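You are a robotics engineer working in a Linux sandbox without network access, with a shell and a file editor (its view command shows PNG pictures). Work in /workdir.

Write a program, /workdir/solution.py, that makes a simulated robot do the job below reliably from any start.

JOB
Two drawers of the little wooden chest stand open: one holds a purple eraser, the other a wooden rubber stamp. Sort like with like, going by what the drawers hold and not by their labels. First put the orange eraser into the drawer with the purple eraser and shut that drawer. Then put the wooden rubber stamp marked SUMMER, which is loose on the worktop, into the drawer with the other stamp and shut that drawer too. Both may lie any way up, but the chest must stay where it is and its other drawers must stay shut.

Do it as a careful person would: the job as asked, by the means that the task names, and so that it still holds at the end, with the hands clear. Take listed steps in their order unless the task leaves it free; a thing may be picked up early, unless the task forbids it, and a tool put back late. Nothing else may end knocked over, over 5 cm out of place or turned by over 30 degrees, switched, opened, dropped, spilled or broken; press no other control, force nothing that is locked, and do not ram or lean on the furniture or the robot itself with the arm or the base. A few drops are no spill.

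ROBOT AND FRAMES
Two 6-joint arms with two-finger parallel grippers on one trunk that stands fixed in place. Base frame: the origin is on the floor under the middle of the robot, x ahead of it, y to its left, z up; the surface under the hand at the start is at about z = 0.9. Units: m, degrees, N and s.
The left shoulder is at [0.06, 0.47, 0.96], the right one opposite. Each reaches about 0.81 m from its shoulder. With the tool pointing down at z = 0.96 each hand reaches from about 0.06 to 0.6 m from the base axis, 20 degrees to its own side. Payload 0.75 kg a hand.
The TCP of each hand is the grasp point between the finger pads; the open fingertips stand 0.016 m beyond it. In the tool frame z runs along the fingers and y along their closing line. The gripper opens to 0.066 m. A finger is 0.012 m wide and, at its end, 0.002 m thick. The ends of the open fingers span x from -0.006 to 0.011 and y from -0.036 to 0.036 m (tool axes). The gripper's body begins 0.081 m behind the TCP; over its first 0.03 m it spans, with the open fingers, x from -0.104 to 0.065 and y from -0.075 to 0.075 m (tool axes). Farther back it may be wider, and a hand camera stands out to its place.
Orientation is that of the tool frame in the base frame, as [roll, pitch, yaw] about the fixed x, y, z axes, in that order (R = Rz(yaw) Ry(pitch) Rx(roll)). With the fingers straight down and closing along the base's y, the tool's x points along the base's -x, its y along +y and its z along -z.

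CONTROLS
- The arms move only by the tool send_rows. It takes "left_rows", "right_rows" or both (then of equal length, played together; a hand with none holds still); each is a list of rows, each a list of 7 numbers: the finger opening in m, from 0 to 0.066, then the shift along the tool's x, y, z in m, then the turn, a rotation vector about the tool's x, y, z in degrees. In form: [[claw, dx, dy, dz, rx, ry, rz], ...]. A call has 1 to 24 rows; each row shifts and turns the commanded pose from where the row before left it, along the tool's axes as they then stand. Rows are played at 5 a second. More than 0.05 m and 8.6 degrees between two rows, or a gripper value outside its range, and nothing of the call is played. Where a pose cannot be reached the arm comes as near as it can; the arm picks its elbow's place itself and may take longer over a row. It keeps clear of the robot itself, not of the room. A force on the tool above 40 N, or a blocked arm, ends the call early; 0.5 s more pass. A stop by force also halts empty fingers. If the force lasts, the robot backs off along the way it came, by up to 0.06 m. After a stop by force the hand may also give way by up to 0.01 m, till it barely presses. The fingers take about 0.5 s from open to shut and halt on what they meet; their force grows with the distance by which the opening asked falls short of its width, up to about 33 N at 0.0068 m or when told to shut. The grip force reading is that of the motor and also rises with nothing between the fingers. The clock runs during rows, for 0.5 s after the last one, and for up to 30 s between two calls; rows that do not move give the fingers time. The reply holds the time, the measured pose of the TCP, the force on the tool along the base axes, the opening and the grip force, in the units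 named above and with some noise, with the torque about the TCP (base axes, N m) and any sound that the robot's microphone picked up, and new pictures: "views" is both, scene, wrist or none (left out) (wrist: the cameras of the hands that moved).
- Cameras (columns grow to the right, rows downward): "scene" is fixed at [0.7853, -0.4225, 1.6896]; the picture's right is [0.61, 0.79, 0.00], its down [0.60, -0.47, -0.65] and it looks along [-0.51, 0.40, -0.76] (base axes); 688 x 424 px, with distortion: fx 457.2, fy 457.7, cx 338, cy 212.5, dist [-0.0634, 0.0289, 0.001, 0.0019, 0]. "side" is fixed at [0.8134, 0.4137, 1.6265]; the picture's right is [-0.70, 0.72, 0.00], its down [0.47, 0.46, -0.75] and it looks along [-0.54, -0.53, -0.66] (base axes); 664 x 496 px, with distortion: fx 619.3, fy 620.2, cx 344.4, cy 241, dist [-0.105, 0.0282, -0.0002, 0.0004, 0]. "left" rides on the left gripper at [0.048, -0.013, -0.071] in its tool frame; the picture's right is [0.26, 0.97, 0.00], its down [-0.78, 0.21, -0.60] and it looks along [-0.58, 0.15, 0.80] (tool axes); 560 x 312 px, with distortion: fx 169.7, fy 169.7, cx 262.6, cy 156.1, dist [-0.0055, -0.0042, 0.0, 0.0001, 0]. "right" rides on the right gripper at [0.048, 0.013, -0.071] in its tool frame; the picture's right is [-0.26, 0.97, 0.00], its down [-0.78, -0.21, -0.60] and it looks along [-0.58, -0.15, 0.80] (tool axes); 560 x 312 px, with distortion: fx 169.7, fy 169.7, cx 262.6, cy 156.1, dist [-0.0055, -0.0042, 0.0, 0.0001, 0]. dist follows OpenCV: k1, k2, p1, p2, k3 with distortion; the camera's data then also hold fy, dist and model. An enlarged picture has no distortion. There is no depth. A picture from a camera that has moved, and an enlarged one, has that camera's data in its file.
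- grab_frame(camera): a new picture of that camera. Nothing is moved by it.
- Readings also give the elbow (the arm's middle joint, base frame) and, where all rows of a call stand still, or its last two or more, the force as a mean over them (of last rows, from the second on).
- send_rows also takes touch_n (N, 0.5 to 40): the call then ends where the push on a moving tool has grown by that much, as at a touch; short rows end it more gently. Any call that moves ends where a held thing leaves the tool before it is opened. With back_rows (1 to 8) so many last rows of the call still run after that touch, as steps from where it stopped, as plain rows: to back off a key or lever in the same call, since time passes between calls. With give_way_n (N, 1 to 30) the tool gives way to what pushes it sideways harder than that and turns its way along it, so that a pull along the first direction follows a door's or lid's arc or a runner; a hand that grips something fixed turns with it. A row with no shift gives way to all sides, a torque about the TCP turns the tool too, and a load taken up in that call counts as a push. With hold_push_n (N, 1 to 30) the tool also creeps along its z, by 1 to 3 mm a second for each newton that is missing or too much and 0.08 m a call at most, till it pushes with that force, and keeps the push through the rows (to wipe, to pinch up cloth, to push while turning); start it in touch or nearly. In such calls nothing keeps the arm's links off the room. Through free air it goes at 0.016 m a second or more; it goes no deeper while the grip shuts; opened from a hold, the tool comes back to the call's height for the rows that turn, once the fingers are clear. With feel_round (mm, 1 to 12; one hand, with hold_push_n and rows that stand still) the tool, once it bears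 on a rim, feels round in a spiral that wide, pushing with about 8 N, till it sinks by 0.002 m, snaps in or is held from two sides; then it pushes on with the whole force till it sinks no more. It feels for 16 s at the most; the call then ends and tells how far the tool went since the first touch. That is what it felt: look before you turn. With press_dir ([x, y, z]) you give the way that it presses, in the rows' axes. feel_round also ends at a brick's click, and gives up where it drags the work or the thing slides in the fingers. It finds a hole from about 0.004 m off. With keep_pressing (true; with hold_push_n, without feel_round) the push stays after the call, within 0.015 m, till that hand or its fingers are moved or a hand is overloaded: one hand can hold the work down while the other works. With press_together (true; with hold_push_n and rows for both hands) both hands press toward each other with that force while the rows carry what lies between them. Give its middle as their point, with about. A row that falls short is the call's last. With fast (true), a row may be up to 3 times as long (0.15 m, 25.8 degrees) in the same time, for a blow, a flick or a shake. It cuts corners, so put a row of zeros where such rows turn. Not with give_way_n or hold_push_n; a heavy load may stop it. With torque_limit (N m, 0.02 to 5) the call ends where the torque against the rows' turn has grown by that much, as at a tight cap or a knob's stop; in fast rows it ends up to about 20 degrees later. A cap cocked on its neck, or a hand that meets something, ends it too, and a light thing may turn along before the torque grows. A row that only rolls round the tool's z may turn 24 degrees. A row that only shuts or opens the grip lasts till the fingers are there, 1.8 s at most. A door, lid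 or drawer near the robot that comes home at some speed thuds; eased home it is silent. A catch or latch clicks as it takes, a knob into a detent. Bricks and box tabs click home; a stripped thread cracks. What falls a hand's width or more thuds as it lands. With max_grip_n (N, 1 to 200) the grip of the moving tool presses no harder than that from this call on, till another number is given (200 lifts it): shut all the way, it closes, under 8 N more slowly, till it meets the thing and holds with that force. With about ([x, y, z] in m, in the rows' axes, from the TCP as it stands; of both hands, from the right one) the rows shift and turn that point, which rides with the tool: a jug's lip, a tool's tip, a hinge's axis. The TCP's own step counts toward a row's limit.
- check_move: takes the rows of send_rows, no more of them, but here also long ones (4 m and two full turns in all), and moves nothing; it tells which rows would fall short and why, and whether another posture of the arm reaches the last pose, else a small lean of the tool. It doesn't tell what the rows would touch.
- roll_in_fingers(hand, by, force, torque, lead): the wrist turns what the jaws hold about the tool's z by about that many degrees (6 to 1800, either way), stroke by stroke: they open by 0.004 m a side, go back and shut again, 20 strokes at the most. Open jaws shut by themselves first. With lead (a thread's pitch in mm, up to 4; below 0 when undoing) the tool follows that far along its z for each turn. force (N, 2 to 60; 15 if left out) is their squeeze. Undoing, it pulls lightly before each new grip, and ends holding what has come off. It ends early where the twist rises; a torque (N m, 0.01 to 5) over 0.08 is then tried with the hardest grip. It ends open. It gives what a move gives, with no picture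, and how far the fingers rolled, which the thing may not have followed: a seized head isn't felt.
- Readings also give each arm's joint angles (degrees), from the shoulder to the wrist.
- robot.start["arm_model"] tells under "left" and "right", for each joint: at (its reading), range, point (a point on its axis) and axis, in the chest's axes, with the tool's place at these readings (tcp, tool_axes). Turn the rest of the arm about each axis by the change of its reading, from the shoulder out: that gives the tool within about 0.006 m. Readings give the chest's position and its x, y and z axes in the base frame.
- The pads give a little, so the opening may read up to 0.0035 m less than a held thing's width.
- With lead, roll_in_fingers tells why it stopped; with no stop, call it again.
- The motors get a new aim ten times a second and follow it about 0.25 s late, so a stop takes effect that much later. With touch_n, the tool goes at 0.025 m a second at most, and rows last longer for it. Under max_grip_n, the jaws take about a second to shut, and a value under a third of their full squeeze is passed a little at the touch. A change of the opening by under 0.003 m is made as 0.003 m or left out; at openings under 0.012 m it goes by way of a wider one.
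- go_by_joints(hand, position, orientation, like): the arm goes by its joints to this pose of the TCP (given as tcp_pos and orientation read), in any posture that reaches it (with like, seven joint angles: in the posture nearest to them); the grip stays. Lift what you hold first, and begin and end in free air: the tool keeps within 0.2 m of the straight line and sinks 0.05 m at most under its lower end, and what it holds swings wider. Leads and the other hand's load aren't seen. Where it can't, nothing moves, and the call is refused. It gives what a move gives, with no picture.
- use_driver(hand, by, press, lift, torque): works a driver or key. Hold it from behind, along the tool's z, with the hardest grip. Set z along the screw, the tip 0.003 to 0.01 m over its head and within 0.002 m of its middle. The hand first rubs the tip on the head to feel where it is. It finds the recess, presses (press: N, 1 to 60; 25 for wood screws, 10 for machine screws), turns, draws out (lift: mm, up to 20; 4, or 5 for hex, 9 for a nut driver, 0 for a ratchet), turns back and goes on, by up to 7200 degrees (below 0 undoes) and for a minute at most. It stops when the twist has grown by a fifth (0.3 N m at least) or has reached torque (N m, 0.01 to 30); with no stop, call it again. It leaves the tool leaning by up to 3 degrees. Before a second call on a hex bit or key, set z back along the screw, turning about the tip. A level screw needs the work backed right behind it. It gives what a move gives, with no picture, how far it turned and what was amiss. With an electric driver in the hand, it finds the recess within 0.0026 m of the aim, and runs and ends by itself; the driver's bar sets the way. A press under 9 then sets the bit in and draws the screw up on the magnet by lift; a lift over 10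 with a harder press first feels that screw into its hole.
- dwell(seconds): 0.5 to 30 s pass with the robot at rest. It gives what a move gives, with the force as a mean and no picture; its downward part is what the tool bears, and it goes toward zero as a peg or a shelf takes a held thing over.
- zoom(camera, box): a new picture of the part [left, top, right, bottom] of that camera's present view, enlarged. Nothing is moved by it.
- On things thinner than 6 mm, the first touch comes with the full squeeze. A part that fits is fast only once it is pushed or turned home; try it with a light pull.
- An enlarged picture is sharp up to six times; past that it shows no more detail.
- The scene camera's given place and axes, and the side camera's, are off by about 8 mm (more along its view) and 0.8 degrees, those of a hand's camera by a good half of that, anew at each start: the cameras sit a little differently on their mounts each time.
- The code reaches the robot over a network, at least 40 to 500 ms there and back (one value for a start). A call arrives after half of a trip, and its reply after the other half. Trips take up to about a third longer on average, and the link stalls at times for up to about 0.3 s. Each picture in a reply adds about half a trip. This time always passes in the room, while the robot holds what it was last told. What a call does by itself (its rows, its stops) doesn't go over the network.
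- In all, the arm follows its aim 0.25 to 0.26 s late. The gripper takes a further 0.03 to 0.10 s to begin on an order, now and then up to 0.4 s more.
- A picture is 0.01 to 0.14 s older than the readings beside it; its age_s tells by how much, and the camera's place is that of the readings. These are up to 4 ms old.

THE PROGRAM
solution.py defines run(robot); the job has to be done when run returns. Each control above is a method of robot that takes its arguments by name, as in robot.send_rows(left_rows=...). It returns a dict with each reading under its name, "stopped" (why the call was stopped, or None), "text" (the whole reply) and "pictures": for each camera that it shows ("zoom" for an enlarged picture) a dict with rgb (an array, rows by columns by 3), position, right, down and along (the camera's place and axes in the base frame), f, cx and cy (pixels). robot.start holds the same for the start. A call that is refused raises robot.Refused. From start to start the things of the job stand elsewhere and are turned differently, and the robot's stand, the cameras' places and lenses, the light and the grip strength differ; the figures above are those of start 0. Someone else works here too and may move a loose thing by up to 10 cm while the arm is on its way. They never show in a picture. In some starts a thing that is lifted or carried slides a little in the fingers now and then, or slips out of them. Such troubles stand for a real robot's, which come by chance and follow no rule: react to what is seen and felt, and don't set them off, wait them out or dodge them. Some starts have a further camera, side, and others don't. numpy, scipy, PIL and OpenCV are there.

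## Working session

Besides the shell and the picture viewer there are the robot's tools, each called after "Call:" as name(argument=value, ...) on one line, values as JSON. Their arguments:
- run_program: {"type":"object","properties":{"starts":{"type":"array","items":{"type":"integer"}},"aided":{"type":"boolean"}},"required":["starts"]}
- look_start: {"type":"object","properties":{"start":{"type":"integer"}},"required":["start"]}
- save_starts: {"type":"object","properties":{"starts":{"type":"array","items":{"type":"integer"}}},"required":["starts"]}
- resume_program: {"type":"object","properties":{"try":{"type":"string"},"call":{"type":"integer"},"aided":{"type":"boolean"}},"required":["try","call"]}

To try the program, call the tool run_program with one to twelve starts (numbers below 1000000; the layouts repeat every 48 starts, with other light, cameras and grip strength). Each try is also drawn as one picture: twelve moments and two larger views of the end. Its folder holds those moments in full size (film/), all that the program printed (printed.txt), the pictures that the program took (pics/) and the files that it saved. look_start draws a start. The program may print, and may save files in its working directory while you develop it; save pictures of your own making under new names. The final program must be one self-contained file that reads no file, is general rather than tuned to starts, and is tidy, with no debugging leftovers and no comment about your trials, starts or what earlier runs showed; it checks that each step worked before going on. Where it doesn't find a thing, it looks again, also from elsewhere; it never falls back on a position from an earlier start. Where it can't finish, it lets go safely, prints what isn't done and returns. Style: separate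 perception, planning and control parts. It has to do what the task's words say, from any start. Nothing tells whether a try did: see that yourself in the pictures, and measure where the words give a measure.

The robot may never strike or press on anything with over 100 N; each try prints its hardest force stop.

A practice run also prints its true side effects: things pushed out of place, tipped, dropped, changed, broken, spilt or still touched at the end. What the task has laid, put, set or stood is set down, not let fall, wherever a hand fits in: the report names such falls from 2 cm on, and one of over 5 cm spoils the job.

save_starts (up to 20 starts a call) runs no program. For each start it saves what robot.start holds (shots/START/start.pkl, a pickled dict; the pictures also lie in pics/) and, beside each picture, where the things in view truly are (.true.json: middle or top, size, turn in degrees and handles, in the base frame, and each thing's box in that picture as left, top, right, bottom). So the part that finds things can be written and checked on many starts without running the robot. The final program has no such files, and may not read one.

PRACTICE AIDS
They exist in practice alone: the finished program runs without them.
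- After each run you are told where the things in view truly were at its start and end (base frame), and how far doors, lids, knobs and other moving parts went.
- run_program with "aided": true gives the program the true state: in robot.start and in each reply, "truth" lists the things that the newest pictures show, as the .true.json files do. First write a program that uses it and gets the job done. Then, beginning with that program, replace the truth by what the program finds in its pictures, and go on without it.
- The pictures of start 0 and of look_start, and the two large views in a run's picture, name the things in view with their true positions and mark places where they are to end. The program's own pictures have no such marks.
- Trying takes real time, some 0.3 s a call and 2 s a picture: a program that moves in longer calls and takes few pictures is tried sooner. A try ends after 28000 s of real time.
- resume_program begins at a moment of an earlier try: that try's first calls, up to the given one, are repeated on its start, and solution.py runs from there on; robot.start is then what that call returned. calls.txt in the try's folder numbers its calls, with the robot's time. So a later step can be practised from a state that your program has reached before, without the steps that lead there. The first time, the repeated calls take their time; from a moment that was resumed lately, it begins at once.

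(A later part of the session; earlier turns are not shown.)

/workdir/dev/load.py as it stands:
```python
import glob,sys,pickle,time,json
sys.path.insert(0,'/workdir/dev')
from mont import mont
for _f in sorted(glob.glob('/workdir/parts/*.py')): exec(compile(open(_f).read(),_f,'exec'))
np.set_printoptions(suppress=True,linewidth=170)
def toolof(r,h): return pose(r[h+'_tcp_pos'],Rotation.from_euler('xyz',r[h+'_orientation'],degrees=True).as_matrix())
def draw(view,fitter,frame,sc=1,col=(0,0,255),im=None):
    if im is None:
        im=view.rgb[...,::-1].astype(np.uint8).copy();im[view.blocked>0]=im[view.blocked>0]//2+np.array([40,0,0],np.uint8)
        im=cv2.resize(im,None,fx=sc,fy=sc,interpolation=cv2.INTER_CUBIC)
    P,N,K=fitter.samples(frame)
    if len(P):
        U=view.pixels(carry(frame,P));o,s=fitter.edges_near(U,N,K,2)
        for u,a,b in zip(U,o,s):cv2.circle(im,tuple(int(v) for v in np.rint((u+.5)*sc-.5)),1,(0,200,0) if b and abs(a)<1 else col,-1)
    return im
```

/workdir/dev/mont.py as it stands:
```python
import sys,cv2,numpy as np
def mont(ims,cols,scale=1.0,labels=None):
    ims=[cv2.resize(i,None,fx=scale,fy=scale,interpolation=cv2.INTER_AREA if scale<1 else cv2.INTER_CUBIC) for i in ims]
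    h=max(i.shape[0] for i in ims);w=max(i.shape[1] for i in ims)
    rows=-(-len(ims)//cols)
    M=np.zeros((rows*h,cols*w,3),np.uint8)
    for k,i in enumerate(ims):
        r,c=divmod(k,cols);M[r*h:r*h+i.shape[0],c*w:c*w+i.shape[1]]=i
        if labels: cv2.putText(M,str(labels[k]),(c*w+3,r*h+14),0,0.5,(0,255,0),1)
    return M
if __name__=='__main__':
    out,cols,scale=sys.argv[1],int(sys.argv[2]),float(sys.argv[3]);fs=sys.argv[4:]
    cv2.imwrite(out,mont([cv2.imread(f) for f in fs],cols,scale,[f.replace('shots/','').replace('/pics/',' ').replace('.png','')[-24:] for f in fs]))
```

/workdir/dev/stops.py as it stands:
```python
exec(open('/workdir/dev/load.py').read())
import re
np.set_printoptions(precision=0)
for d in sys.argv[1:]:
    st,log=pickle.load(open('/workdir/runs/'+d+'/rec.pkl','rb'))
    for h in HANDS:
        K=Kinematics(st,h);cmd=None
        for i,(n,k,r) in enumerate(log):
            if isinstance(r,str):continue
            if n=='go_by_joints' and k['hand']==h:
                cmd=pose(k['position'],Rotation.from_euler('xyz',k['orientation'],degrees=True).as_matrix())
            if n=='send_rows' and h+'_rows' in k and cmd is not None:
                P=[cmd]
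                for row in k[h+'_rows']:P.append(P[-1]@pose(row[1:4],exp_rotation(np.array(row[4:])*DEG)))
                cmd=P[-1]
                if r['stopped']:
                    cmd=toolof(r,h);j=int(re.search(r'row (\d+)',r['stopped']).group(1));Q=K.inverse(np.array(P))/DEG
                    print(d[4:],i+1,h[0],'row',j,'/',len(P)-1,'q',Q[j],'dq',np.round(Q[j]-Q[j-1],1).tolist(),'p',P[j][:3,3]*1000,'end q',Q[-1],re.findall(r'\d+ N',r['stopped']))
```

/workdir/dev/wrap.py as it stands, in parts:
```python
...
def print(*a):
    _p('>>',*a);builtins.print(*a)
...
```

Call:
run_program(starts=[115,91,93,104,97,101], aided=true)

```text
start 115: the program ran to its end; ended at 278 s after 119 calls; force stops 0; side effects: none; picture: runs/018_start115/film.png
truly, at the start (base frame, m): eraser middle [0.406, -0.295, 0.906], turned 145.0 degrees; inside of the tags drawer top [0.521, -0.179, 0.958], turned -90.0 degrees; tags drawer middle [0.518, -0.179, 0.97], slid to 0.075 (shut 0.0, open 0.075); summer stamp middle [0.484, -0.072, 0.913], turned -100.0 degrees; inside of the gems drawer top [0.521, -0.1, 0.958], turned -90.0 degrees; gems drawer middle [0.518, -0.1, 0.97], slid to 0.075 (shut 0.0, open 0.075); eraser middle [0.54, -0.178, 0.964], turned -90.0 degrees; school stamp middle [0.54, -0.1, 0.971], turned -90.0 degrees; trim chest middle [0.6, -0.1, 0.952], turned -90.0 degrees; buttons drawer middle [0.593, -0.021, 0.97], slid to 0.0 (shut 0.0, open 0.075); foam square middle [0.533, 0.256, 0.901], turned -90.0 degrees; foam square middle [0.533, 0.243, 0.901], turned -90.0 degrees; foam square middle [0.545, 0.256, 0.901], turned -90.0 degrees; foam square middle [0.533, 0.231, 0.901], turned -90.0 degrees; foam square middle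 [0.545, 0.243, 0.901], turned -90.0 degrees; foam square middle [0.558, 0.256, 0.901], turned -90.0 degrees
truly, at the end (base frame, m): eraser middle [0.505, -0.192, 0.975], turned 158.0 degrees; tags drawer middle [0.518, -0.18, 0.97], slid to 0.075 (shut 0.0, open 0.075); summer stamp middle [0.484, -0.072, 0.913], turned -100.0 degrees; inside of the gems drawer top [0.525, -0.101, 0.958], turned -89.0 degrees; gems drawer middle [0.523, -0.101, 0.97], slid to 0.0697 (shut 0.0, open 0.075); foam square middle [0.533, 0.256, 0.901], turned -90.0 degrees; foam square middle [0.533, 0.243, 0.901], turned -90.0 degrees; foam square middle [0.545, 0.256, 0.901], turned -90.0 degrees; foam square middle [0.533, 0.231, 0.901], turned -90.0 degrees; foam square middle [0.545, 0.243, 0.901], turned -90.0 degrees; foam square middle [0.558, 0.256, 0.901], turned -90.0 degrees; foam square middle [0.533, 0.218, 0.901], turned -90.0 degrees; foam square middle [0.545, 0.231, 0.901], turned -90.0 degrees
truly, parts that move: tags drawer slides from 0 (shut) to 75 (open) mm: 75 at the start, 75 to 75 on the way, 75 at the end; gems drawer slides from 0 (shut) to 75 (open) mm: 75 at the start, 67.2 to 75 on the way, 69.7 at the end; buttons drawer slides from 0 (shut) to 75 (open) mm: 0 at the start, 0 to 0 on the way, 0 at the end; studs drawer slides from 0 (shut) to 75 (open) mm: 0 at the start, 0 to 0 on the way, 0 at the end; scraps drawer slides from 0 (shut) to 75 (open) mm: 0 at the start, 0 to 0 on the way, 0 at the end; spares drawer slides from 0 (shut) to 75 (open) mm: 0 at the start, 0 to 0 on the way, 0 at the end
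Trying again: the right arm stopped in row 11 (right hand): the held thing left the tool.
Trying again: the orange eraser isn't where it was.
Trying again: the orange eraser isn't where it was.
Giving up, as no hand can take the orange eraser to its drawer. Not done: put the orange eraser with the purple eraser; shut the purple eraser's drawer; put the SUMMER stamp with the other stamp; shut the other stamp's drawer.
cpu 108 calls 119

start 91: the program ran to its end; ended at 283 s after 173 calls; force stops 0; side effects: none; picture: runs/018_start91/film.png
truly, at the start (base frame, m): eraser middle [0.369, -0.238, 0.906], turned 0.0 degrees; inside of the tags drawer top [0.571, -0.179, 0.958], turned -90.0 degrees; tags drawer middle [0.568, -0.179, 0.97], slid to 0.075 (shut 0.0, open 0.075); summer stamp middle [0.511, -0.083, 0.913], turned -176.0 degrees; gems drawer middle [0.568, -0.1, 0.97], slid to 0.075 (shut 0.0, open 0.075); eraser middle [0.59, -0.178, 0.964], turned -90.0 degrees; school stamp middle [0.59, -0.1, 0.971], turned -90.0 degrees; foam square middle [0.583, 0.256, 0.901], turned -90.0 degrees; foam square middle [0.583, 0.243, 0.901], turned -90.0 degrees; scraps drawer middle [0.643, -0.179, 0.92], slid to 0.0 (shut 0.0, open 0.075); foam square middle [0.595, 0.256, 0.901], turned -90.0 degrees; top left drawer unit drawer middle [0.527, 0.55, 0.779], slid to 0.0 (shut 0.0, open 0.475)
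truly, at the end (base frame, m): eraser middle [0.632, -0.176, 0.97], turned 45.0 degrees; tags drawer middle [0.647, -0.178, 0.97], slid to 0.0 (shut 0.0, open 0.075); summer stamp middle [0.632, -0.101, 0.971], turned -92.0 degrees; gems drawer middle [0.647, -0.099, 0.97], slid to 0.0003 (shut 0.0, open 0.075)
truly, parts that move: tags drawer slides from 0 (shut) to 75 (open) mm: 75 at the start, -0 to 75 on the way, 0 at the end; gems drawer slides from 0 (shut) to 75 (open) mm: 75 at the start, -0 to 75 on the way, 0.3 at the end; scraps drawer slides from 0 (shut) to 75 (open) mm: 0 at the start, 0 to 0 on the way, 0 at the end; top left drawer unit drawer slides from 0 (shut) to 475 (open) mm: 0 at the start, 0 to 0 on the way, 0 at the end; buttons drawer slides from 0 (shut) to 75 (open) mm: 0 at the start, 0 to 0 on the way, 0 at the end; studs drawer slides from 0 (shut) to 75 (open) mm: 0 at the start, 0 to 0 on the way, 0 at the end; top middle drawer unit drawer slides from 0 (shut) to 475 (open) mm: 0 at the start, 0 to 0 on the way, 0 at the end; second middle drawer unit drawer slides from 0 (shut) to 475 (open) mm: 0 at the start, 0 to 0 on the way, 0 at the end
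Trying again: the orange eraser isn't where it was.
Done: put the orange eraser with the purple eraser
Done: shut the purple eraser's drawer
Done: put the SUMMER stamp with the other stamp
Done: shut the other stamp's drawer
cpu 63 calls 173

start 93: the program ran to its end; ended at 380 s after 111 calls; force stops 0; side effects: none; picture: runs/018_start93/film.png
truly, at the start (base frame, m): eraser middle [0.469, -0.17, 0.906], turned -76.0 degrees; inside of the tags drawer top [0.521, -0.129, 0.958], turned -90.0 degrees; tags drawer middle [0.518, -0.129, 0.97], slid to 0.075 (shut 0.0, open 0.075); summer stamp middle [0.552, 0.114, 0.913], turned 162.0 degrees; gems drawer middle [0.518, -0.05, 0.97], slid to 0.075 (shut 0.0, open 0.075); eraser middle [0.54, -0.128, 0.964], turned -90.0 degrees; school stamp middle [0.54, -0.05, 0.971], turned -90.0 degrees; foam square middle [0.533, 0.268, 0.901], turned -90.0 degrees; scraps drawer middle [0.593, -0.129, 0.92], slid to 0.0 (shut 0.0, open 0.075); trim chest middle [0.6, -0.05, 0.952], turned -90.0 degrees; spares drawer middle [0.593, -0.05, 0.92], slid to 0.0 (shut 0.0, open 0.075); foam square middle [0.545, 0.231, 0.901], turned -90.0 degrees; buttons drawer middle [0.593, 0.029, 0.97], slid to 0.0 (shut 0.0, open 0.075); foam square liner middle [0.57, 0.25, 0.9], turned -90.0 degrees; foam square middle [0.558, 0.206, 0.901], turned -90.0 degrees
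truly, at the end (base frame, m): eraser middle [0.475, -0.083, 0.906], turned -77.0 degrees; inside of the tags drawer top [0.521, -0.129, 0.958], turned -90.0 degrees; tags drawer middle [0.518, -0.129, 0.97], slid to 0.075 (shut 0.0, open 0.075); summer stamp middle [0.552, 0.114, 0.913], turned 162.0 degrees; gems drawer middle [0.518, -0.05, 0.97], slid to 0.075 (shut 0.0, open 0.075); foam square middle [0.533, 0.268, 0.901], turned -90.0 degrees; foam square middle [0.545, 0.256, 0.901], turned -90.0 degrees; foam square middle [0.545, 0.244, 0.901], turned -90.0 degrees
truly, parts that move: tags drawer slides from 0 (shut) to 75 (open) mm: 75 at the start, 75 to 75 on the way, 75 at the end; gems drawer slides from 0 (shut) to 75 (open) mm: 75 at the start, 75 to 75 on the way, 75 at the end; scraps drawer slides from 0 (shut) to 75 (open) mm: 0 at the start, 0 to 0 on the way, 0 at the end; spares drawer slides from 0 (shut) to 75 (open) mm: 0 at the start, 0 to 0 on the way, 0 at the end; buttons drawer slides from 0 (shut) to 75 (open) mm: 0 at the start, 0 to 0 on the way, 0 at the end; studs drawer slides from 0 (shut) to 75 (open) mm: 0 at the start, 0 to 0 on the way, 0 at the end; second middle drawer unit drawer slides from 0 (shut) to 475 (open) mm: 0 at the start, 0 to 0 on the way, 0 at the end
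Trying again: the orange eraser isn't where it was.
Trying again: the orange eraser isn't where it was.
Trying again: the orange eraser isn't where it was.
Trying again: the orange eraser isn't where it was.
Trying again: the orange eraser isn't where it was.
Trying again: the orange eraser isn't where it was.
Trying again: the orange eraser isn't where it was.
Trying again: the orange eraser isn't where it was.
Trying again: the orange eraser isn't where it was.
Trying again: the orange eraser isn't where it was.
Trying again: the orange eraser isn't where it was.
Trying again: the orange eraser isn't where it was.
Giving up, as the orange eraser isn't where it was. Not done: put the orange eraser with the purple eraser; shut the purple eraser's drawer; put the SUMMER stamp with the other stamp; shut the other stamp's drawer.
cpu 218 calls 111

start 104: the program ran to its end; ended at 299 s after 164 calls; force stops 1, the hardest at 40 N; side effects: none; picture: runs/018_start104/film.png
truly, at the start (base frame, m): eraser middle [0.499, -0.109, 0.906], turned 102.0 degrees; inside of the tags drawer top [0.521, -0.029, 0.958], turned -90.0 degrees; tags drawer middle [0.518, -0.029, 0.97], slid to 0.075 (shut 0.0, open 0.075); summer stamp middle [0.362, 0.173, 0.913], turned 165.0 degrees; inside of the gems drawer top [0.521, 0.05, 0.958], turned -90.0 degrees; gems drawer middle [0.518, 0.05, 0.97], slid to 0.075 (shut 0.0, open 0.075); school stamp middle [0.54, 0.05, 0.971], turned -90.0 degrees; eraser middle [0.54, -0.028, 0.964], turned -90.0 degrees; buttons drawer middle [0.593, 0.129, 0.97], slid to 0.0 (shut 0.0, open 0.075); trim chest middle [0.6, 0.05, 0.952], turned -90.0 degrees; studs drawer middle [0.593, 0.129, 0.92], slid to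 0.0 (shut 0.0, open 0.075)
truly, at the end (base frame, m): eraser middle [0.583, -0.024, 0.97], turned 39.0 degrees; inside of the tags drawer top [0.6, -0.029, 0.958], turned -90.0 degrees; tags drawer middle [0.597, -0.029, 0.97], slid to 0.0 (shut 0.0, open 0.075); summer stamp middle [0.584, 0.048, 0.971], turned 87.0 degrees; gems drawer middle [0.597, 0.05, 0.97], slid to 0.0 (shut 0.0, open 0.075); foam square middle [0.533, 0.406, 0.901], turned -90.0 degrees; foam square middle [0.533, 0.393, 0.901], turned -90.0 degrees; foam square middle [0.533, 0.381, 0.901], turned -90.0 degrees; foam square middle [0.533, 0.369, 0.901], turned -90.0 degrees; foam square middle [0.545, 0.406, 0.901], turned -90.0 degrees; foam square middle [0.545, 0.393, 0.901], turned -90.0 degrees; foam square middle [0.545, 0.381, 0.901], turned -90.0 degrees; foam square middle [0.545, 0.369, 0.901], turned -90.0 degrees; foam square middle [0.558, 0.406, 0.901], turned -90.0 degrees; foam square middle [0.545, 0.356, 0.901], turned -90.0 degrees; foam square middle [0.558, 0.393, 0.901], turned -90.0 degrees
truly, parts that move: tags drawer slides from 0 (shut) to 75 (open) mm: 75 at the start, -0 to 75 on the way, 0 at the end; gems drawer slides from 0 (shut) to 75 (open) mm: 75 at the start, -0 to 75 on the way, 0 at the end; buttons drawer slides from 0 (shut) to 75 (open) mm: 0 at the start, 0 to 0 on the way, 0 at the end; studs drawer slides from 0 (shut) to 75 (open) mm: 0 at the start, 0 to 0 on the way, 0 at the end; spares drawer slides from 0 (shut) to 75 (open) mm: 0 at the start, 0 to 0 on the way, 0 at the end; scraps drawer slides from 0 (shut) to 75 (open) mm: 0 at the start, 0 to 0 on the way, 0 at the end; second middle drawer unit drawer slides from 0 (shut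) to 475 (open) mm: 0 at the start, 0 to 0 on the way, 0 at the end
Done: put the orange eraser with the purple eraser
Done: shut the purple eraser's drawer
Trying again: the SUMMER stamp isn't where it was.
Trying again: the left arm stopped in row 5 (left hand): the force on the tool passed its limit at 40 N (the readings are from after the stop).
Done: put the SUMMER stamp with the other stamp
Done: shut the other stamp's drawer
cpu 66 calls 164

start 97: the program ran to its end; ended at 385 s after 208 calls; force stops 0; side effects: none; picture: runs/018_start97/film.png
truly, at the start (base frame, m): eraser middle [0.448, -0.165, 0.906], turned -20.0 degrees; inside of the tags drawer top [0.521, -0.129, 0.958], turned -90.0 degrees; tags drawer middle [0.518, -0.129, 0.97], slid to 0.075 (shut 0.0, open 0.075); summer stamp middle [0.406, 0.243, 0.913], turned 16.0 degrees; gems drawer middle [0.518, -0.05, 0.97], slid to 0.075 (shut 0.0, open 0.075); eraser middle [0.54, -0.128, 0.964], turned -90.0 degrees; school stamp middle [0.54, -0.05, 0.971], turned -90.0 degrees; foam square middle [0.533, 0.306, 0.901], turned -90.0 degrees; foam square middle [0.533, 0.293, 0.901], turned -90.0 degrees; foam square middle [0.545, 0.306, 0.901], turned -90.0 degrees; foam square middle [0.533, 0.281, 0.901], turned -90.0 degrees; trim chest middle [0.6, -0.05, 0.952], turned -90.0 degrees; foam square middle [0.545, 0.293, 0.901], turned -90.0 degrees; foam square middle [0.558, 0.306, 0.901], turned -90.0 degrees; foam square middle [0.533, 0.268, 0.901], turned -90.0 degrees; foam square middle [0.545, 0.281, 0.901], turned -90.0 degrees
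truly, at the end (base frame, m): eraser middle [0.578, -0.129, 0.964], turned -126.0 degrees; tags drawer middle [0.595, -0.128, 0.97], slid to 0.0001 (shut 0.0, open 0.075); summer stamp middle [0.576, -0.052, 0.971], turned 91.0 degrees; gems drawer middle [0.595, -0.05, 0.97], slid to 0.0001 (shut 0.0, open 0.075); foam square middle [0.533, 0.306, 0.901], turned -90.0 degrees; foam square middle [0.533, 0.293, 0.901], turned -90.0 degrees; foam square middle [0.545, 0.306, 0.901], turned -90.0 degrees; foam square middle [0.533, 0.281, 0.901], turned -90.0 degrees; foam square middle [0.545, 0.293, 0.901], turned -90.0 degrees; foam square middle [0.558, 0.306, 0.901], turned -90.0 degrees; foam square middle [0.533, 0.268, 0.901], turned -90.0 degrees; foam square middle [0.545, 0.281, 0.901], turned -90.0 degrees; foam square middle [0.558, 0.293, 0.901], turned -90.0 degrees; foam square middle [0.545, 0.268, 0.901], turned -90.0 degrees; foam square middle [0.57, 0.306, 0.901], turned -90.0 degrees; foam square middle [0.558, 0.281, 0.901], turned -90.0 degrees
truly, parts that move: tags drawer slides from 0 (shut) to 75 (open) mm: 75 at the start, -0 to 75 on the way, 0.1 at the end; gems drawer slides from 0 (shut) to 75 (open) mm: 75 at the start, -0 to 75 on the way, 0.1 at the end; spares drawer slides from 0 (shut) to 75 (open) mm: 0 at the start, 0 to 0 on the way, 0 at the end; buttons drawer slides from 0 (shut) to 75 (open) mm: 0 at the start, 0 to 0 on the way, 0 at the end; studs drawer slides from 0 (shut) to 75 (open) mm: 0 at the start, 0 to 0 on the way, 0 at the end; top middle drawer unit drawer slides from 0 (shut) to 475 (open) mm: 0 at the start, 0 to 0 on the way, 0 at the end; scraps drawer slides from 0 (shut) to 75 (open) mm: 0 at the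 start, 0 to 0 on the way, 0 at the end; second middle drawer unit drawer slides from 0 (shut) to 475 (open) mm: 0 at the start, 0 to 0 on the way, 0 at the end
Done: put the orange eraser with the purple eraser
Done: shut the purple eraser's drawer
Trying again: the SUMMER stamp isn't where it was.
Done: put the SUMMER stamp with the other stamp
Done: shut the other stamp's drawer
cpu 97 calls 208

start 101: the program ran to its end; ended at 275 s after 156 calls; force stops 0; side effects: none; picture: runs/018_start101/film.png
truly, at the start (base frame, m): eraser middle [0.522, -0.294, 0.906], turned 50.0 degrees; inside of the tags drawer top [0.521, -0.129, 0.958], turned -90.0 degrees; tags drawer middle [0.518, -0.129, 0.97], slid to 0.075 (shut 0.0, open 0.075); summer stamp middle [0.47, 0.028, 0.913], turned 167.0 degrees; inside of the gems drawer top [0.521, -0.05, 0.958], turned -90.0 degrees; gems drawer middle [0.518, -0.05, 0.97], slid to 0.075 (shut 0.0, open 0.075); eraser middle [0.54, -0.128, 0.964], turned -90.0 degrees; school stamp middle [0.54, -0.05, 0.971], turned -90.0 degrees; foam square middle [0.533, 0.306, 0.901], turned -90.0 degrees; foam square middle [0.533, 0.293, 0.901], turned -90.0 degrees; foam square middle [0.545, 0.306, 0.901], turned -90.0 degrees; foam square middle [0.533, 0.281, 0.901], turned -90.0 degrees; foam square middle [0.545, 0.293, 0.901], turned -90.0 degrees; foam square middle [0.558, 0.306, 0.901], turned -90.0 degrees; foam square middle [0.533, 0.268, 0.901], turned -90.0 degrees; foam square middle [0.545, 0.281, 0.901], turned -90.0 degrees
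truly, at the end (base frame, m): eraser middle [0.576, -0.13, 0.964], turned 52.0 degrees; inside of the tags drawer top [0.597, -0.13, 0.958], turned -90.0 degrees; tags drawer middle [0.594, -0.13, 0.97], slid to 0.0001 (shut 0.0, open 0.075); summer stamp middle [0.576, -0.05, 0.971], turned 95.0 degrees; gems drawer middle [0.594, -0.051, 0.97], slid to 0.0001 (shut 0.0, open 0.075); foam square middle [0.533, 0.306, 0.901], turned -90.0 degrees; foam square middle [0.533, 0.293, 0.901], turned -90.0 degrees; foam square middle [0.545, 0.306, 0.901], turned -90.0 degrees; foam square middle [0.533, 0.281, 0.901], turned -90.0 degrees; foam square middle [0.545, 0.293, 0.901], turned -90.0 degrees; foam square middle [0.533, 0.268, 0.901], turned -90.0 degrees; foam square middle [0.558, 0.306, 0.901], turned -90.0 degrees; foam square middle [0.545, 0.281, 0.901], turned -90.0 degrees; foam square middle [0.558, 0.293, 0.901], turned -90.0 degrees; foam square middle [0.545, 0.268, 0.901], turned -90.0 degrees; foam square middle [0.57, 0.306, 0.901], turned -90.0 degrees
truly, parts that move: tags drawer slides from 0 (shut) to 75 (open) mm: 75 at the start, -0 to 75 on the way, 0.1 at the end; gems drawer slides from 0 (shut) to 75 (open) mm: 75 at the start, -0 to 75 on the way, 0.1 at the end; spares drawer slides from 0 (shut) to 75 (open) mm: 0 at the start, 0 to 0 on the way, 0 at the end; buttons drawer slides from 0 (shut) to 75 (open) mm: 0 at the start, 0 to 0 on the way, 0 at the end; studs drawer slides from 0 (shut) to 75 (open) mm: 0 at the start, 0 to 0 on the way, 0 at the end; top middle drawer unit drawer slides from 0 (shut) to 475 (open) mm: 0 at the start, 0 to 0 on the way, 0 at the end; scraps drawer slides from 0 (shut) to 75 (open) mm: 0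 at the start, 0 to 0 on the way, 0 at the end; second middle drawer unit drawer slides from 0 (shut) to 475 (open) mm: 0 at the start, 0 to 0 on the way, 0 at the end
Done: put the orange eraser with the purple eraser
Done: shut the purple eraser's drawer
Done: put the SUMMER stamp with the other stamp
Done: shut the other stamp's drawer
cpu 65 calls 156
```

```bash
cd /workdir; grep -v "find_thing.*None\|register scene\|register side" runs/018_start115/log.txt | sed -n '14,75p' | cut -c1-190
```

```text
  [20] find_thing side f8 mk 0.96 sh 0.82 n 101 su 1.6 corr [-0.5  0.1 -0.8] 0.0 -> [476.7 -62.2 913.1] rpy[ 0.  0. 80.] ERR [0.5 0.2 0.1] yaw0 T(0)
  plan_stowing -61.1 [-58.  -11.1]
  plan_stowing 4.7 [7.9 0.4]
[22] plan_pick -> right  [7.9 0.4] None
[22] pick orange eraser right  [7.9 0.4]
  [24] find_again right f10 mk 0.93 sh 0.75 n 117 su 0.7 corr [-2.9  1.4 -5.3] 1.3 -> [ 397.2 -285.   906. ] rpy[  0.   0. 145.] ERR [-1.1  0.4 -0. ] yaw0 T(0)
    [25] line e[0.9 1.  1. ] F[1. 3. 8.] w40.0 b94
  [26] find_again right f11 mk 0.93 sh 0.66 n 107 su 1.8 corr [0.5 0.2 2. ] 1.3 -> [ 396.9 -284.7  905.9] rpy[  0.   0. 145.] ERR [-1.4  0.7 -0.1] yaw-0 T(0)
    [27] line e[0.8 0.4 0.8] F[3. 2. 8.] w40.0 b97
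    [29] line e[-0.5  0.5 -1.9] F[  0.  -0. -11.] w20.9 b96
    [30] line e[-0.2 -0.1 -0.9] F[  0.  -1. -10.] w20.9 b90
[30] put_in purple eraser
  [31] find_held right f12 mk 0.88 sh 0.70 n 77 su 0.6 -> [ 4.8  0.4 15.7] rpy[-180.    7. -179.] ERR [-0.8 -0.  -1. ] yaw-1 T(0)
  plan_release 4.4 [-36.  -77.8  -0.2 -20.5   0.7   4. ]
  [34] find_held right f13 mk 0.88 sh 0.64 n 74 su 1.0 -> [ 4.9  0.3 16.1] rpy[-180.    7. -179.] ERR [-2.4  0.9 -2.4] yaw-1 T(25)
  [35] register right f14 mk 0.50 sh 0.75 n 108 su 1.2 corr [ 2.  -0.5  4.2] 2.0 -> True
[35] lower  [-36.  -77.8  -0.2 -20.5   0.7   4. ]
   STOP call 36 stopped in row 11 (right hand): the held thing left the tool; the commanded pose is now the measured one [2.0, 0.0, 3.0] [-1.9, -1.4, -1.4]
>> Trying again: the right arm stopped in row 11 (right hand): the held thing left the tool.
    [37] line e[ 0.1 -0.8 11.7] F[18. 16.  8.] w0.0 b60
[38] locate orange eraser
  [50] register right f19 mk 0.50 sh 0.60 n 275 su 0.6 corr [1.7 0.3 1.1] 0.5 -> True
  [54] register right f21 mk 0.50 sh 0.54 n 248 su 0.5 corr [-3.   1.2 -2.7] 0.9 -> True
  [59] register left f23 mk 0.50 sh 0.61 n 320 su 2.7 corr [-2.4 15.3 -5.9] 7.4 -> True
  [61] find_thing left f24 mk 0.82 sh 0.36 n 64 su 2.4 corr [ 0.6  0.6 -0.9] 0.1 -> [466.6 -78.  911. ] rpy[  90.    0. -100.] ERR [-31.5 102.4 -64. ] yaw-78 T(85)
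  plan_stowing -45.4 [58. 23.]
  plan_stowing -11.7 [6.8 0.2]
  plan_stowing -15.4 [58. 23.]
  plan_stowing 6.6 [0.5 0. ]
  plan_staging -30.8 [338.5 -90.6 911. ] rpy[  0.   0. -15.]
  plan_staging -18.2 [336.1 -90.6 911. ] rpy[   0.    0. -163.]
[61] plan_pick -> right  [6.9 0. ] [336.1 -90.6 911. ] rpy[   0.    0. -163.]
[61] pick orange eraser right  [6.9 0. ]
  [64] find_again right f25 mk 0.50 sh 0.65 n 38 su 0.9 corr [-6.4 -4.6 -8.3] 2.6 -> [469. -76. 911.] rpy[  90.    0. -100.] ERR [-29.1 104.4 -64. ] yaw-78 T(85)
    [65] line e[ 0.3 -0.2  2.9] F[17. 16. 17.] w30.4 b36
  [66] find_again right f26 mk 0.50 sh 0.52 n 34 su 1.0 corr [0. 0. 0.] 0.0 -> None
>> Trying again: the orange eraser isn't where it was.
    [67] line e[-0.8  0.4 -0.4] F[-25. -22. -12.] w29.9 b27
[68] locate orange eraser
  [80] register right f31 mk 0.50 sh 0.55 n 258 su 1.2 corr [ 5.9 10.6 11.9] 2.8 -> True
  [83] register right f32 mk 0.50 sh 0.51 n 236 su 1.1 corr [-4.6  0.8 -1.9] 0.9 -> True
  [88] register left f34 mk 0.50 sh 0.61 n 308 su 1.7 corr [0.5 0.6 0.1] 0.4 -> True
  [90] find_thing left f35 mk 0.93 sh 0.36 n 63 su 2.4 corr [ 0.3  0.7 -0.8] 0.1 -> [467.4 -76.8 911. ] rpy[  90.    0. -100.] ERR [-31.  103.4 -64. ] yaw-77 T(85)
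  plan_stowing -45.5 [58. 23.]
  plan_stowing -11.7 [ 7.1 -0. ]
  plan_stowing -15.5 [58. 23.]
  plan_stowing 6.6 [0.5 0. ]
  plan_staging -30.8 [338.5 -90.6 911. ] rpy[  0.   0. -15.]
  plan_staging -18.3 [355. -95. 911.] rpy[ 0.  0. 95.]
[90] plan_pick -> right  [ 7. -0.] [355. -95. 911.] rpy[ 0.  0. 95.]
[90] pick orange eraser right  [ 7. -0.]
  [93] find_again right f36 mk 0.50 sh 0.49 n 33 su 1.3 corr [0. 0. 0.] 0.0 -> None
>> Trying again: the orange eraser isn't where it was.
[94] locate orange eraser
  [106] register right f41 mk 0.50 sh 0.55 n 247 su 0.7 corr [ 3.6 -1.3  1.1] 0.9 -> True
  [110] register right f43 mk 0.50 sh 0.51 n 237 su 1.0 corr [-3.7  1.2 -2.9] 0.8 -> True
  [115] register left f45 mk 0.50 sh 0.60 n 304 su 1.3 corr [-0.5 -0.5  0.9] 0.3 -> True
  [117] find_thing left f46 mk 0.91 sh 0.38 n 66 su 2.5 corr [ 0.5  0.7 -0.6] 0.1 -> [467.9 -76.9 911. ] rpy[  90.    0. -100.] ERR [-30.4 103.3 -64. ] yaw-77 T(85)
  plan_stowing -45.4 [58.  22.5]
  plan_stowing -11.6 [6.8 0. ]
  plan_stowing -15.4 [58.  22.5]
  plan_stowing 6.6 [0.1 0. ]
```

```bash
cd /workdir && ls runs/018_start115 | head -70 | tr '\n' ' '; python dev/mont.py /tmp/m.png 3 0.9 runs/018_start115/f014*.jpg runs/018_start115/f019*.jpg runs/018_start115/f024*.jpg runs/018_start115/f025*.jpg runs/018_start115/f026*.jpg runs/018_start115/f031*.jpg; grep -v "find_thing.*None\|register scene\|register side" runs/018_start93/log.txt | sed -n '12,40p' | cut -c1-190
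```

```text
calls.txt f001_find_chest.jpg f002_register.jpg f003_register.jpg f004_find_in_drawer.jpg f005_find_in_drawer.jpg f006_register.jpg f007_find_thing.jpg f008_find_thing.jpg f009_register.jpg f010_find_again.jpg f011_find_again.jpg f012_find_held.jpg f013_find_held.jpg f014_register.jpg f015_register.jpg f016_find_thing.jpg f017_register.jpg f018_find_thing.jpg f019_register.jpg f020_find_thing.jpg f021_register.jpg f022_find_thing.jpg f023_register.jpg f024_find_thing.jpg f025_find_again.jpg f026_find_again.jpg f027_register.jpg f028_find_thing.jpg f029_register.jpg f030_find_thing.jpg f031_register.jpg f032_register.jpg f033_find_thing.jpg f034_register.jpg f035_find_thing.jpg f036_find_again.jpg f037_register.jpg f038_find_thing.jpg f039_register.jpg f040_find_thing.jpg f041_register.jpg f042_find_thing.jpg f043_register.jpg f044_find_thing.jpg f045_register.jpg f046_find_thing.jpg film film.png log.txt pics printed.txt rec.pkl solution.py [13] glance 0 
  [17] find_thing side f7 mk 0.93 sh 0.77 n 122 su 2.0 corr [ 0.5 -0.2  0.1] 0.1 -> [ 464.2 -177.2  906. ] rpy[  0.  -0. -76.] ERR [-0.   1.5 -0. ] yaw-0 T(0)
  plan_stowing -44.3 [58. 23.]
  plan_stowing 1.4 [-37.2  -4.5]
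  plan_stowing -14.3 [58. 23.]
  plan_stowing 4.7 [5.4 6.4]
  plan_staging -25.9 [321.2 -63.1 906. ] rpy[  0.   0. -31.]
  plan_staging -0.3 [359.5 -59.1 906. ] rpy[0. 0. 6.]
[27] plan_pick -> right  [-41.3   0. ] [359.5 -59.1 906. ] rpy[0. 0. 6.]
[27] pick orange eraser right  [-41.3   0. ]
  [29] find_again right f11 mk 0.90 sh 0.85 n 136 su 0.5 corr [ 1.4  1.4 -0.5] 0.8 -> [ 464.7 -177.3  906. ] rpy[  0.  -0. -76.] ERR [ 0.5  1.4 -0. ] yaw-1 T(0)
    [30] line e[ 0.4 -0.8  1. ] F[4. 0. 7.] w40.1 b71
  [31] find_again right f12 mk 0.20 sh 0.09 n 15 su 0.5 corr [0. 0. 0.] 0.0 -> None
>> Trying again: the orange eraser isn't where it was.
    [32] line e[ 0.5  0.1 -0.5] F[ 1.  2. -7.] w40.1 b67
[33] locate orange eraser
  [37] find_thing scene f14 mk 0.87 sh 0.45 n 57 su 2.2 corr [-0.1  0.  -0. ] 0.0 -> [464.8 -92.2 911. ] rpy[ 90.   0. -77.] ERR [-5.  -0.5  5. ] yaw0 T(0)
  plan_stowing -25.1 [49.8  9.7]
  plan_stowing -5.4 [-7.  -2.2]
  plan_stowing -8.5 [58.  13.3]
  plan_stowing 6.6 [44.8 -0. ]
  plan_staging -8.9 [335.7 -59.4 911. ] rpy[ 0.  0. -3.]
  plan_staging -11.9 [381.6 -59.1 911. ] rpy[  0.   0. -33.]
[37] plan_pick -> left  [-52.3 -16.8] [335.7 -59.4 911. ] rpy[ 0.  0. -3.]
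[37] pick orange eraser left  [-52.3 -16.8]
  [39] find_again left f15 mk 0.56 sh 0.46 n 82 su 3.6 corr [0. 0. 0.] 0.0 -> None
>> Trying again: the orange eraser isn't where it was.
[40] locate orange eraser
  [44] find_thing scene f17 mk 0.87 sh 0.45 n 56 su 2.2 corr [-0.1  0.  -0. ] 0.0 -> [464.8 -92.2 911. ] rpy[ 90.   0. -77.] ERR [-5.  -0.5  5. ] yaw0 T(0)
```

View /tmp/m.png

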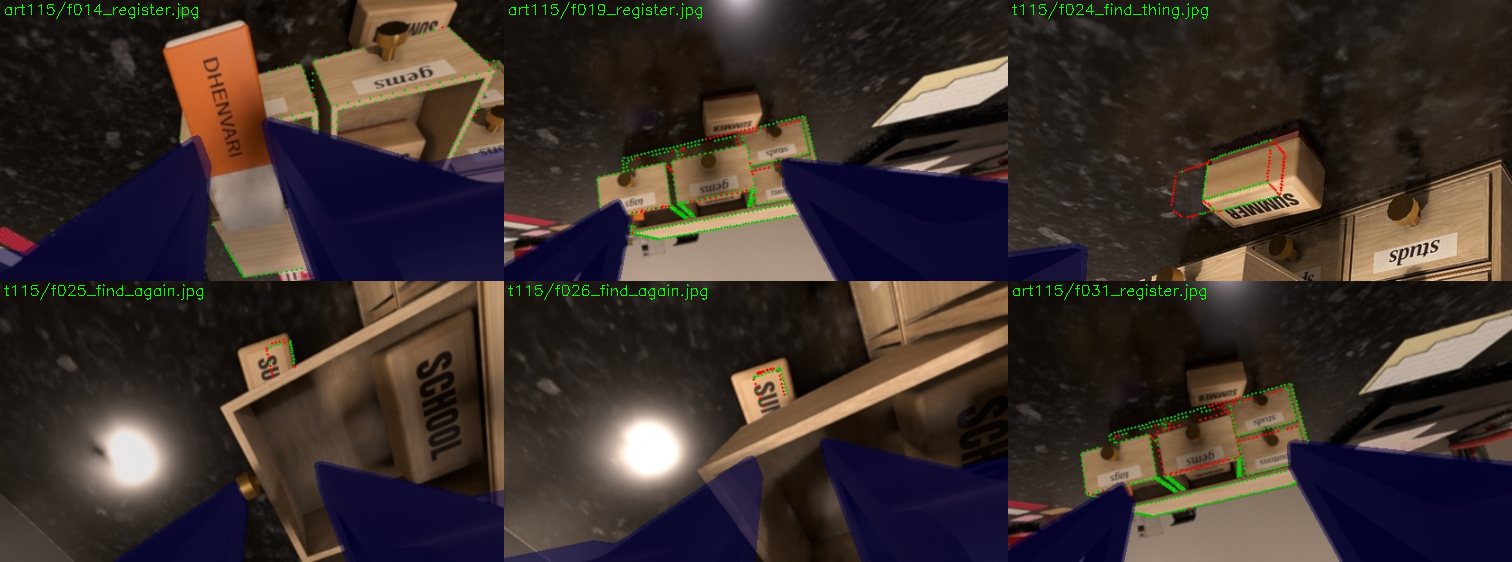

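```bash
cd /workdir
cat > dev/moves.py <<'EOF'
exec(open('/workdir/dev/load.py').read())
for d in sorted(sum((glob.glob(f'/workdir/runs/{p}_*') for p in sys.argv[1:]),[])):
    st,log=pickle.load(open(d+'/rec.pkl','rb'));last={};w=0
    for i,(n,k,r) in enumerate([(0,0,st)]+log):
        if isinstance(r,str):continue
        if n=='send_rows':
            a=[v for kk,v in k.items() if 'rows' in kk][0]
            if a[0][0]==0:last={}
        for t in r.get('truth') or []:
            if t['name'] in('eraser','summer stamp') and t['centre'][2]<.92:
                p=last.get(t['name']);c=np.array(t['centre'])
                if p is not None and np.linalg.norm(c-p[0])>.01:print(d[-12:],i,t['name'],p[0][:2],'d',((c-p[0])[:2]*1000).round(),round(np.linalg.norm(c-p[0])*1000),'yaw',p[1],t['yaw'])
                last[t['name']]=(c,t['yaw'])
EOF
python dev/moves.py 015 016 017 018; grep -n -B14 -A3 STOP runs/018_start104/log.txt | cut -c1-170; python dev/stops.py 018_start104
```

```text
/017_start62 44 eraser [0.314 0.15 ] d [-28.  52.] 59 yaw 69.0 69.0
018_start104 90 summer stamp [0.362 0.173] d [-50.  49.] 70 yaw 165.0 162.0
/018_start91 30 eraser [ 0.369 -0.238] d [34. 37.] 50 yaw 0.0 3.0
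/018_start93 30 eraser [ 0.469 -0.17 ] d [ 6. 87.] 87 yaw -76.0 -77.0
/018_start97 132 summer stamp [0.406 0.243] d [63. 15.] 65 yaw 16.0 14.0
110-    [100] line e[ 0.5 -0.8 -0.7] F[-2. -2.  8.] w46.0 b119
111-  [101] find_again left f44 mk 0.93 sh 0.90 n 146 su 0.6 corr [-0.9  0.3  0.3] 0.4 -> [313.  228.4 913.1] rpy[  0.  -0. 162.] ERR [-1.  -0.7  0.1] yaw0 T(0)
112-    [102] line e[-0.2  0.2  0.4] F[-1. -2.  8.] w46.0 b120
113-    [104] line e[-0.   0.2 -1.7] F[  2.  -0. -11.] w26.8 b120
114-    [105] line e[-0.5  0.4 -0.7] F[  2.  -1. -12.] w26.8 b118
115-[105] put_in other stamp
116-  [106] find_held left f45 mk 0.96 sh 0.79 n 100 su 0.5 -> [15.5 -0.3 12. ] rpy[-179.   32.    0.] ERR [-1.2 -0.6  0.5] yaw0 T(0)
117-  plan_release 2.5 [-41.2   0.  -92.8 -11.3  53.5   8.2]
118-  [109] find_held left f46 mk 0.88 sh 0.78 n 99 su 0.8 -> [16.  -0.5 13.5] rpy[-179.   28.   -0.] ERR [ 1.   1.4 -0.3] yaw-1 T(15)
119-  [110] register left f47 mk 0.50 sh 0.78 n 157 su 0.5 corr [-1.3 -0.4  1.6] 0.5 -> True
120-[110] lower  [-41.2   0.  -92.8 -11.3  53.5   8.2]
121-    [112] line e[0.2 1.4 0.3] F[-28.  17. -12.] w26.8 b22
122-  [113] find_held left f48 mk 0.79 sh 0.73 n 92 su 0.0 -> [15.9 -0.4 13.6] rpy[-179.   28.   -0.] ERR [-0.9  2.3  0.9] yaw0 T(12)
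123-  [114] register left f49 mk 0.50 sh 0.86 n 63 su 1.0 corr [ 0.9 -1.1  0.7] 0.1 -> True
124:   STOP call 115 stopped in row 5 (left hand): the force on the tool passed its limit at 40 N (the readings are from after the stop); the commanded pose is now the me
125->> Trying again: the left arm stopped in row 5 (left hand): the force on the tool passed its limit at 40 N (the readings are from after the stop).
126-    [116] line e[-0.1  1.7 11.2] F[ 23. -14.   5.] w26.8 b23
127-    [118] line e[-1.5  2.  12.7] F[ 20. -13.   6.] w26.8 b59
start104 115 l row 5 / 8 q [-33.  39.  25. -35.  81.  57.] dq [-0.3, 0.2, 0.8, -0.0, -0.5, 0.3] p [ 502.   52. 1082.] end q [-33.  40.  26. -35.  80.  58.] ['40 N']
```

```bash
cd /workdir
python dev/mont.py /tmp/m.png 3 0.85 runs/018_start93/f014*.jpg runs/018_start93/f015*.jpg runs/018_start93/f012*.jpg; ls runs/018_start93/film | tr '\n' ' '
```

```text
00_0s.png 01_14s.png 02_29s.png 03_63s.png 04_75s.png 05_108s.png 06_133s.png 07_187s.png 08_243s.png 09_300s.png 10_349s.png 11_380s.png 
```

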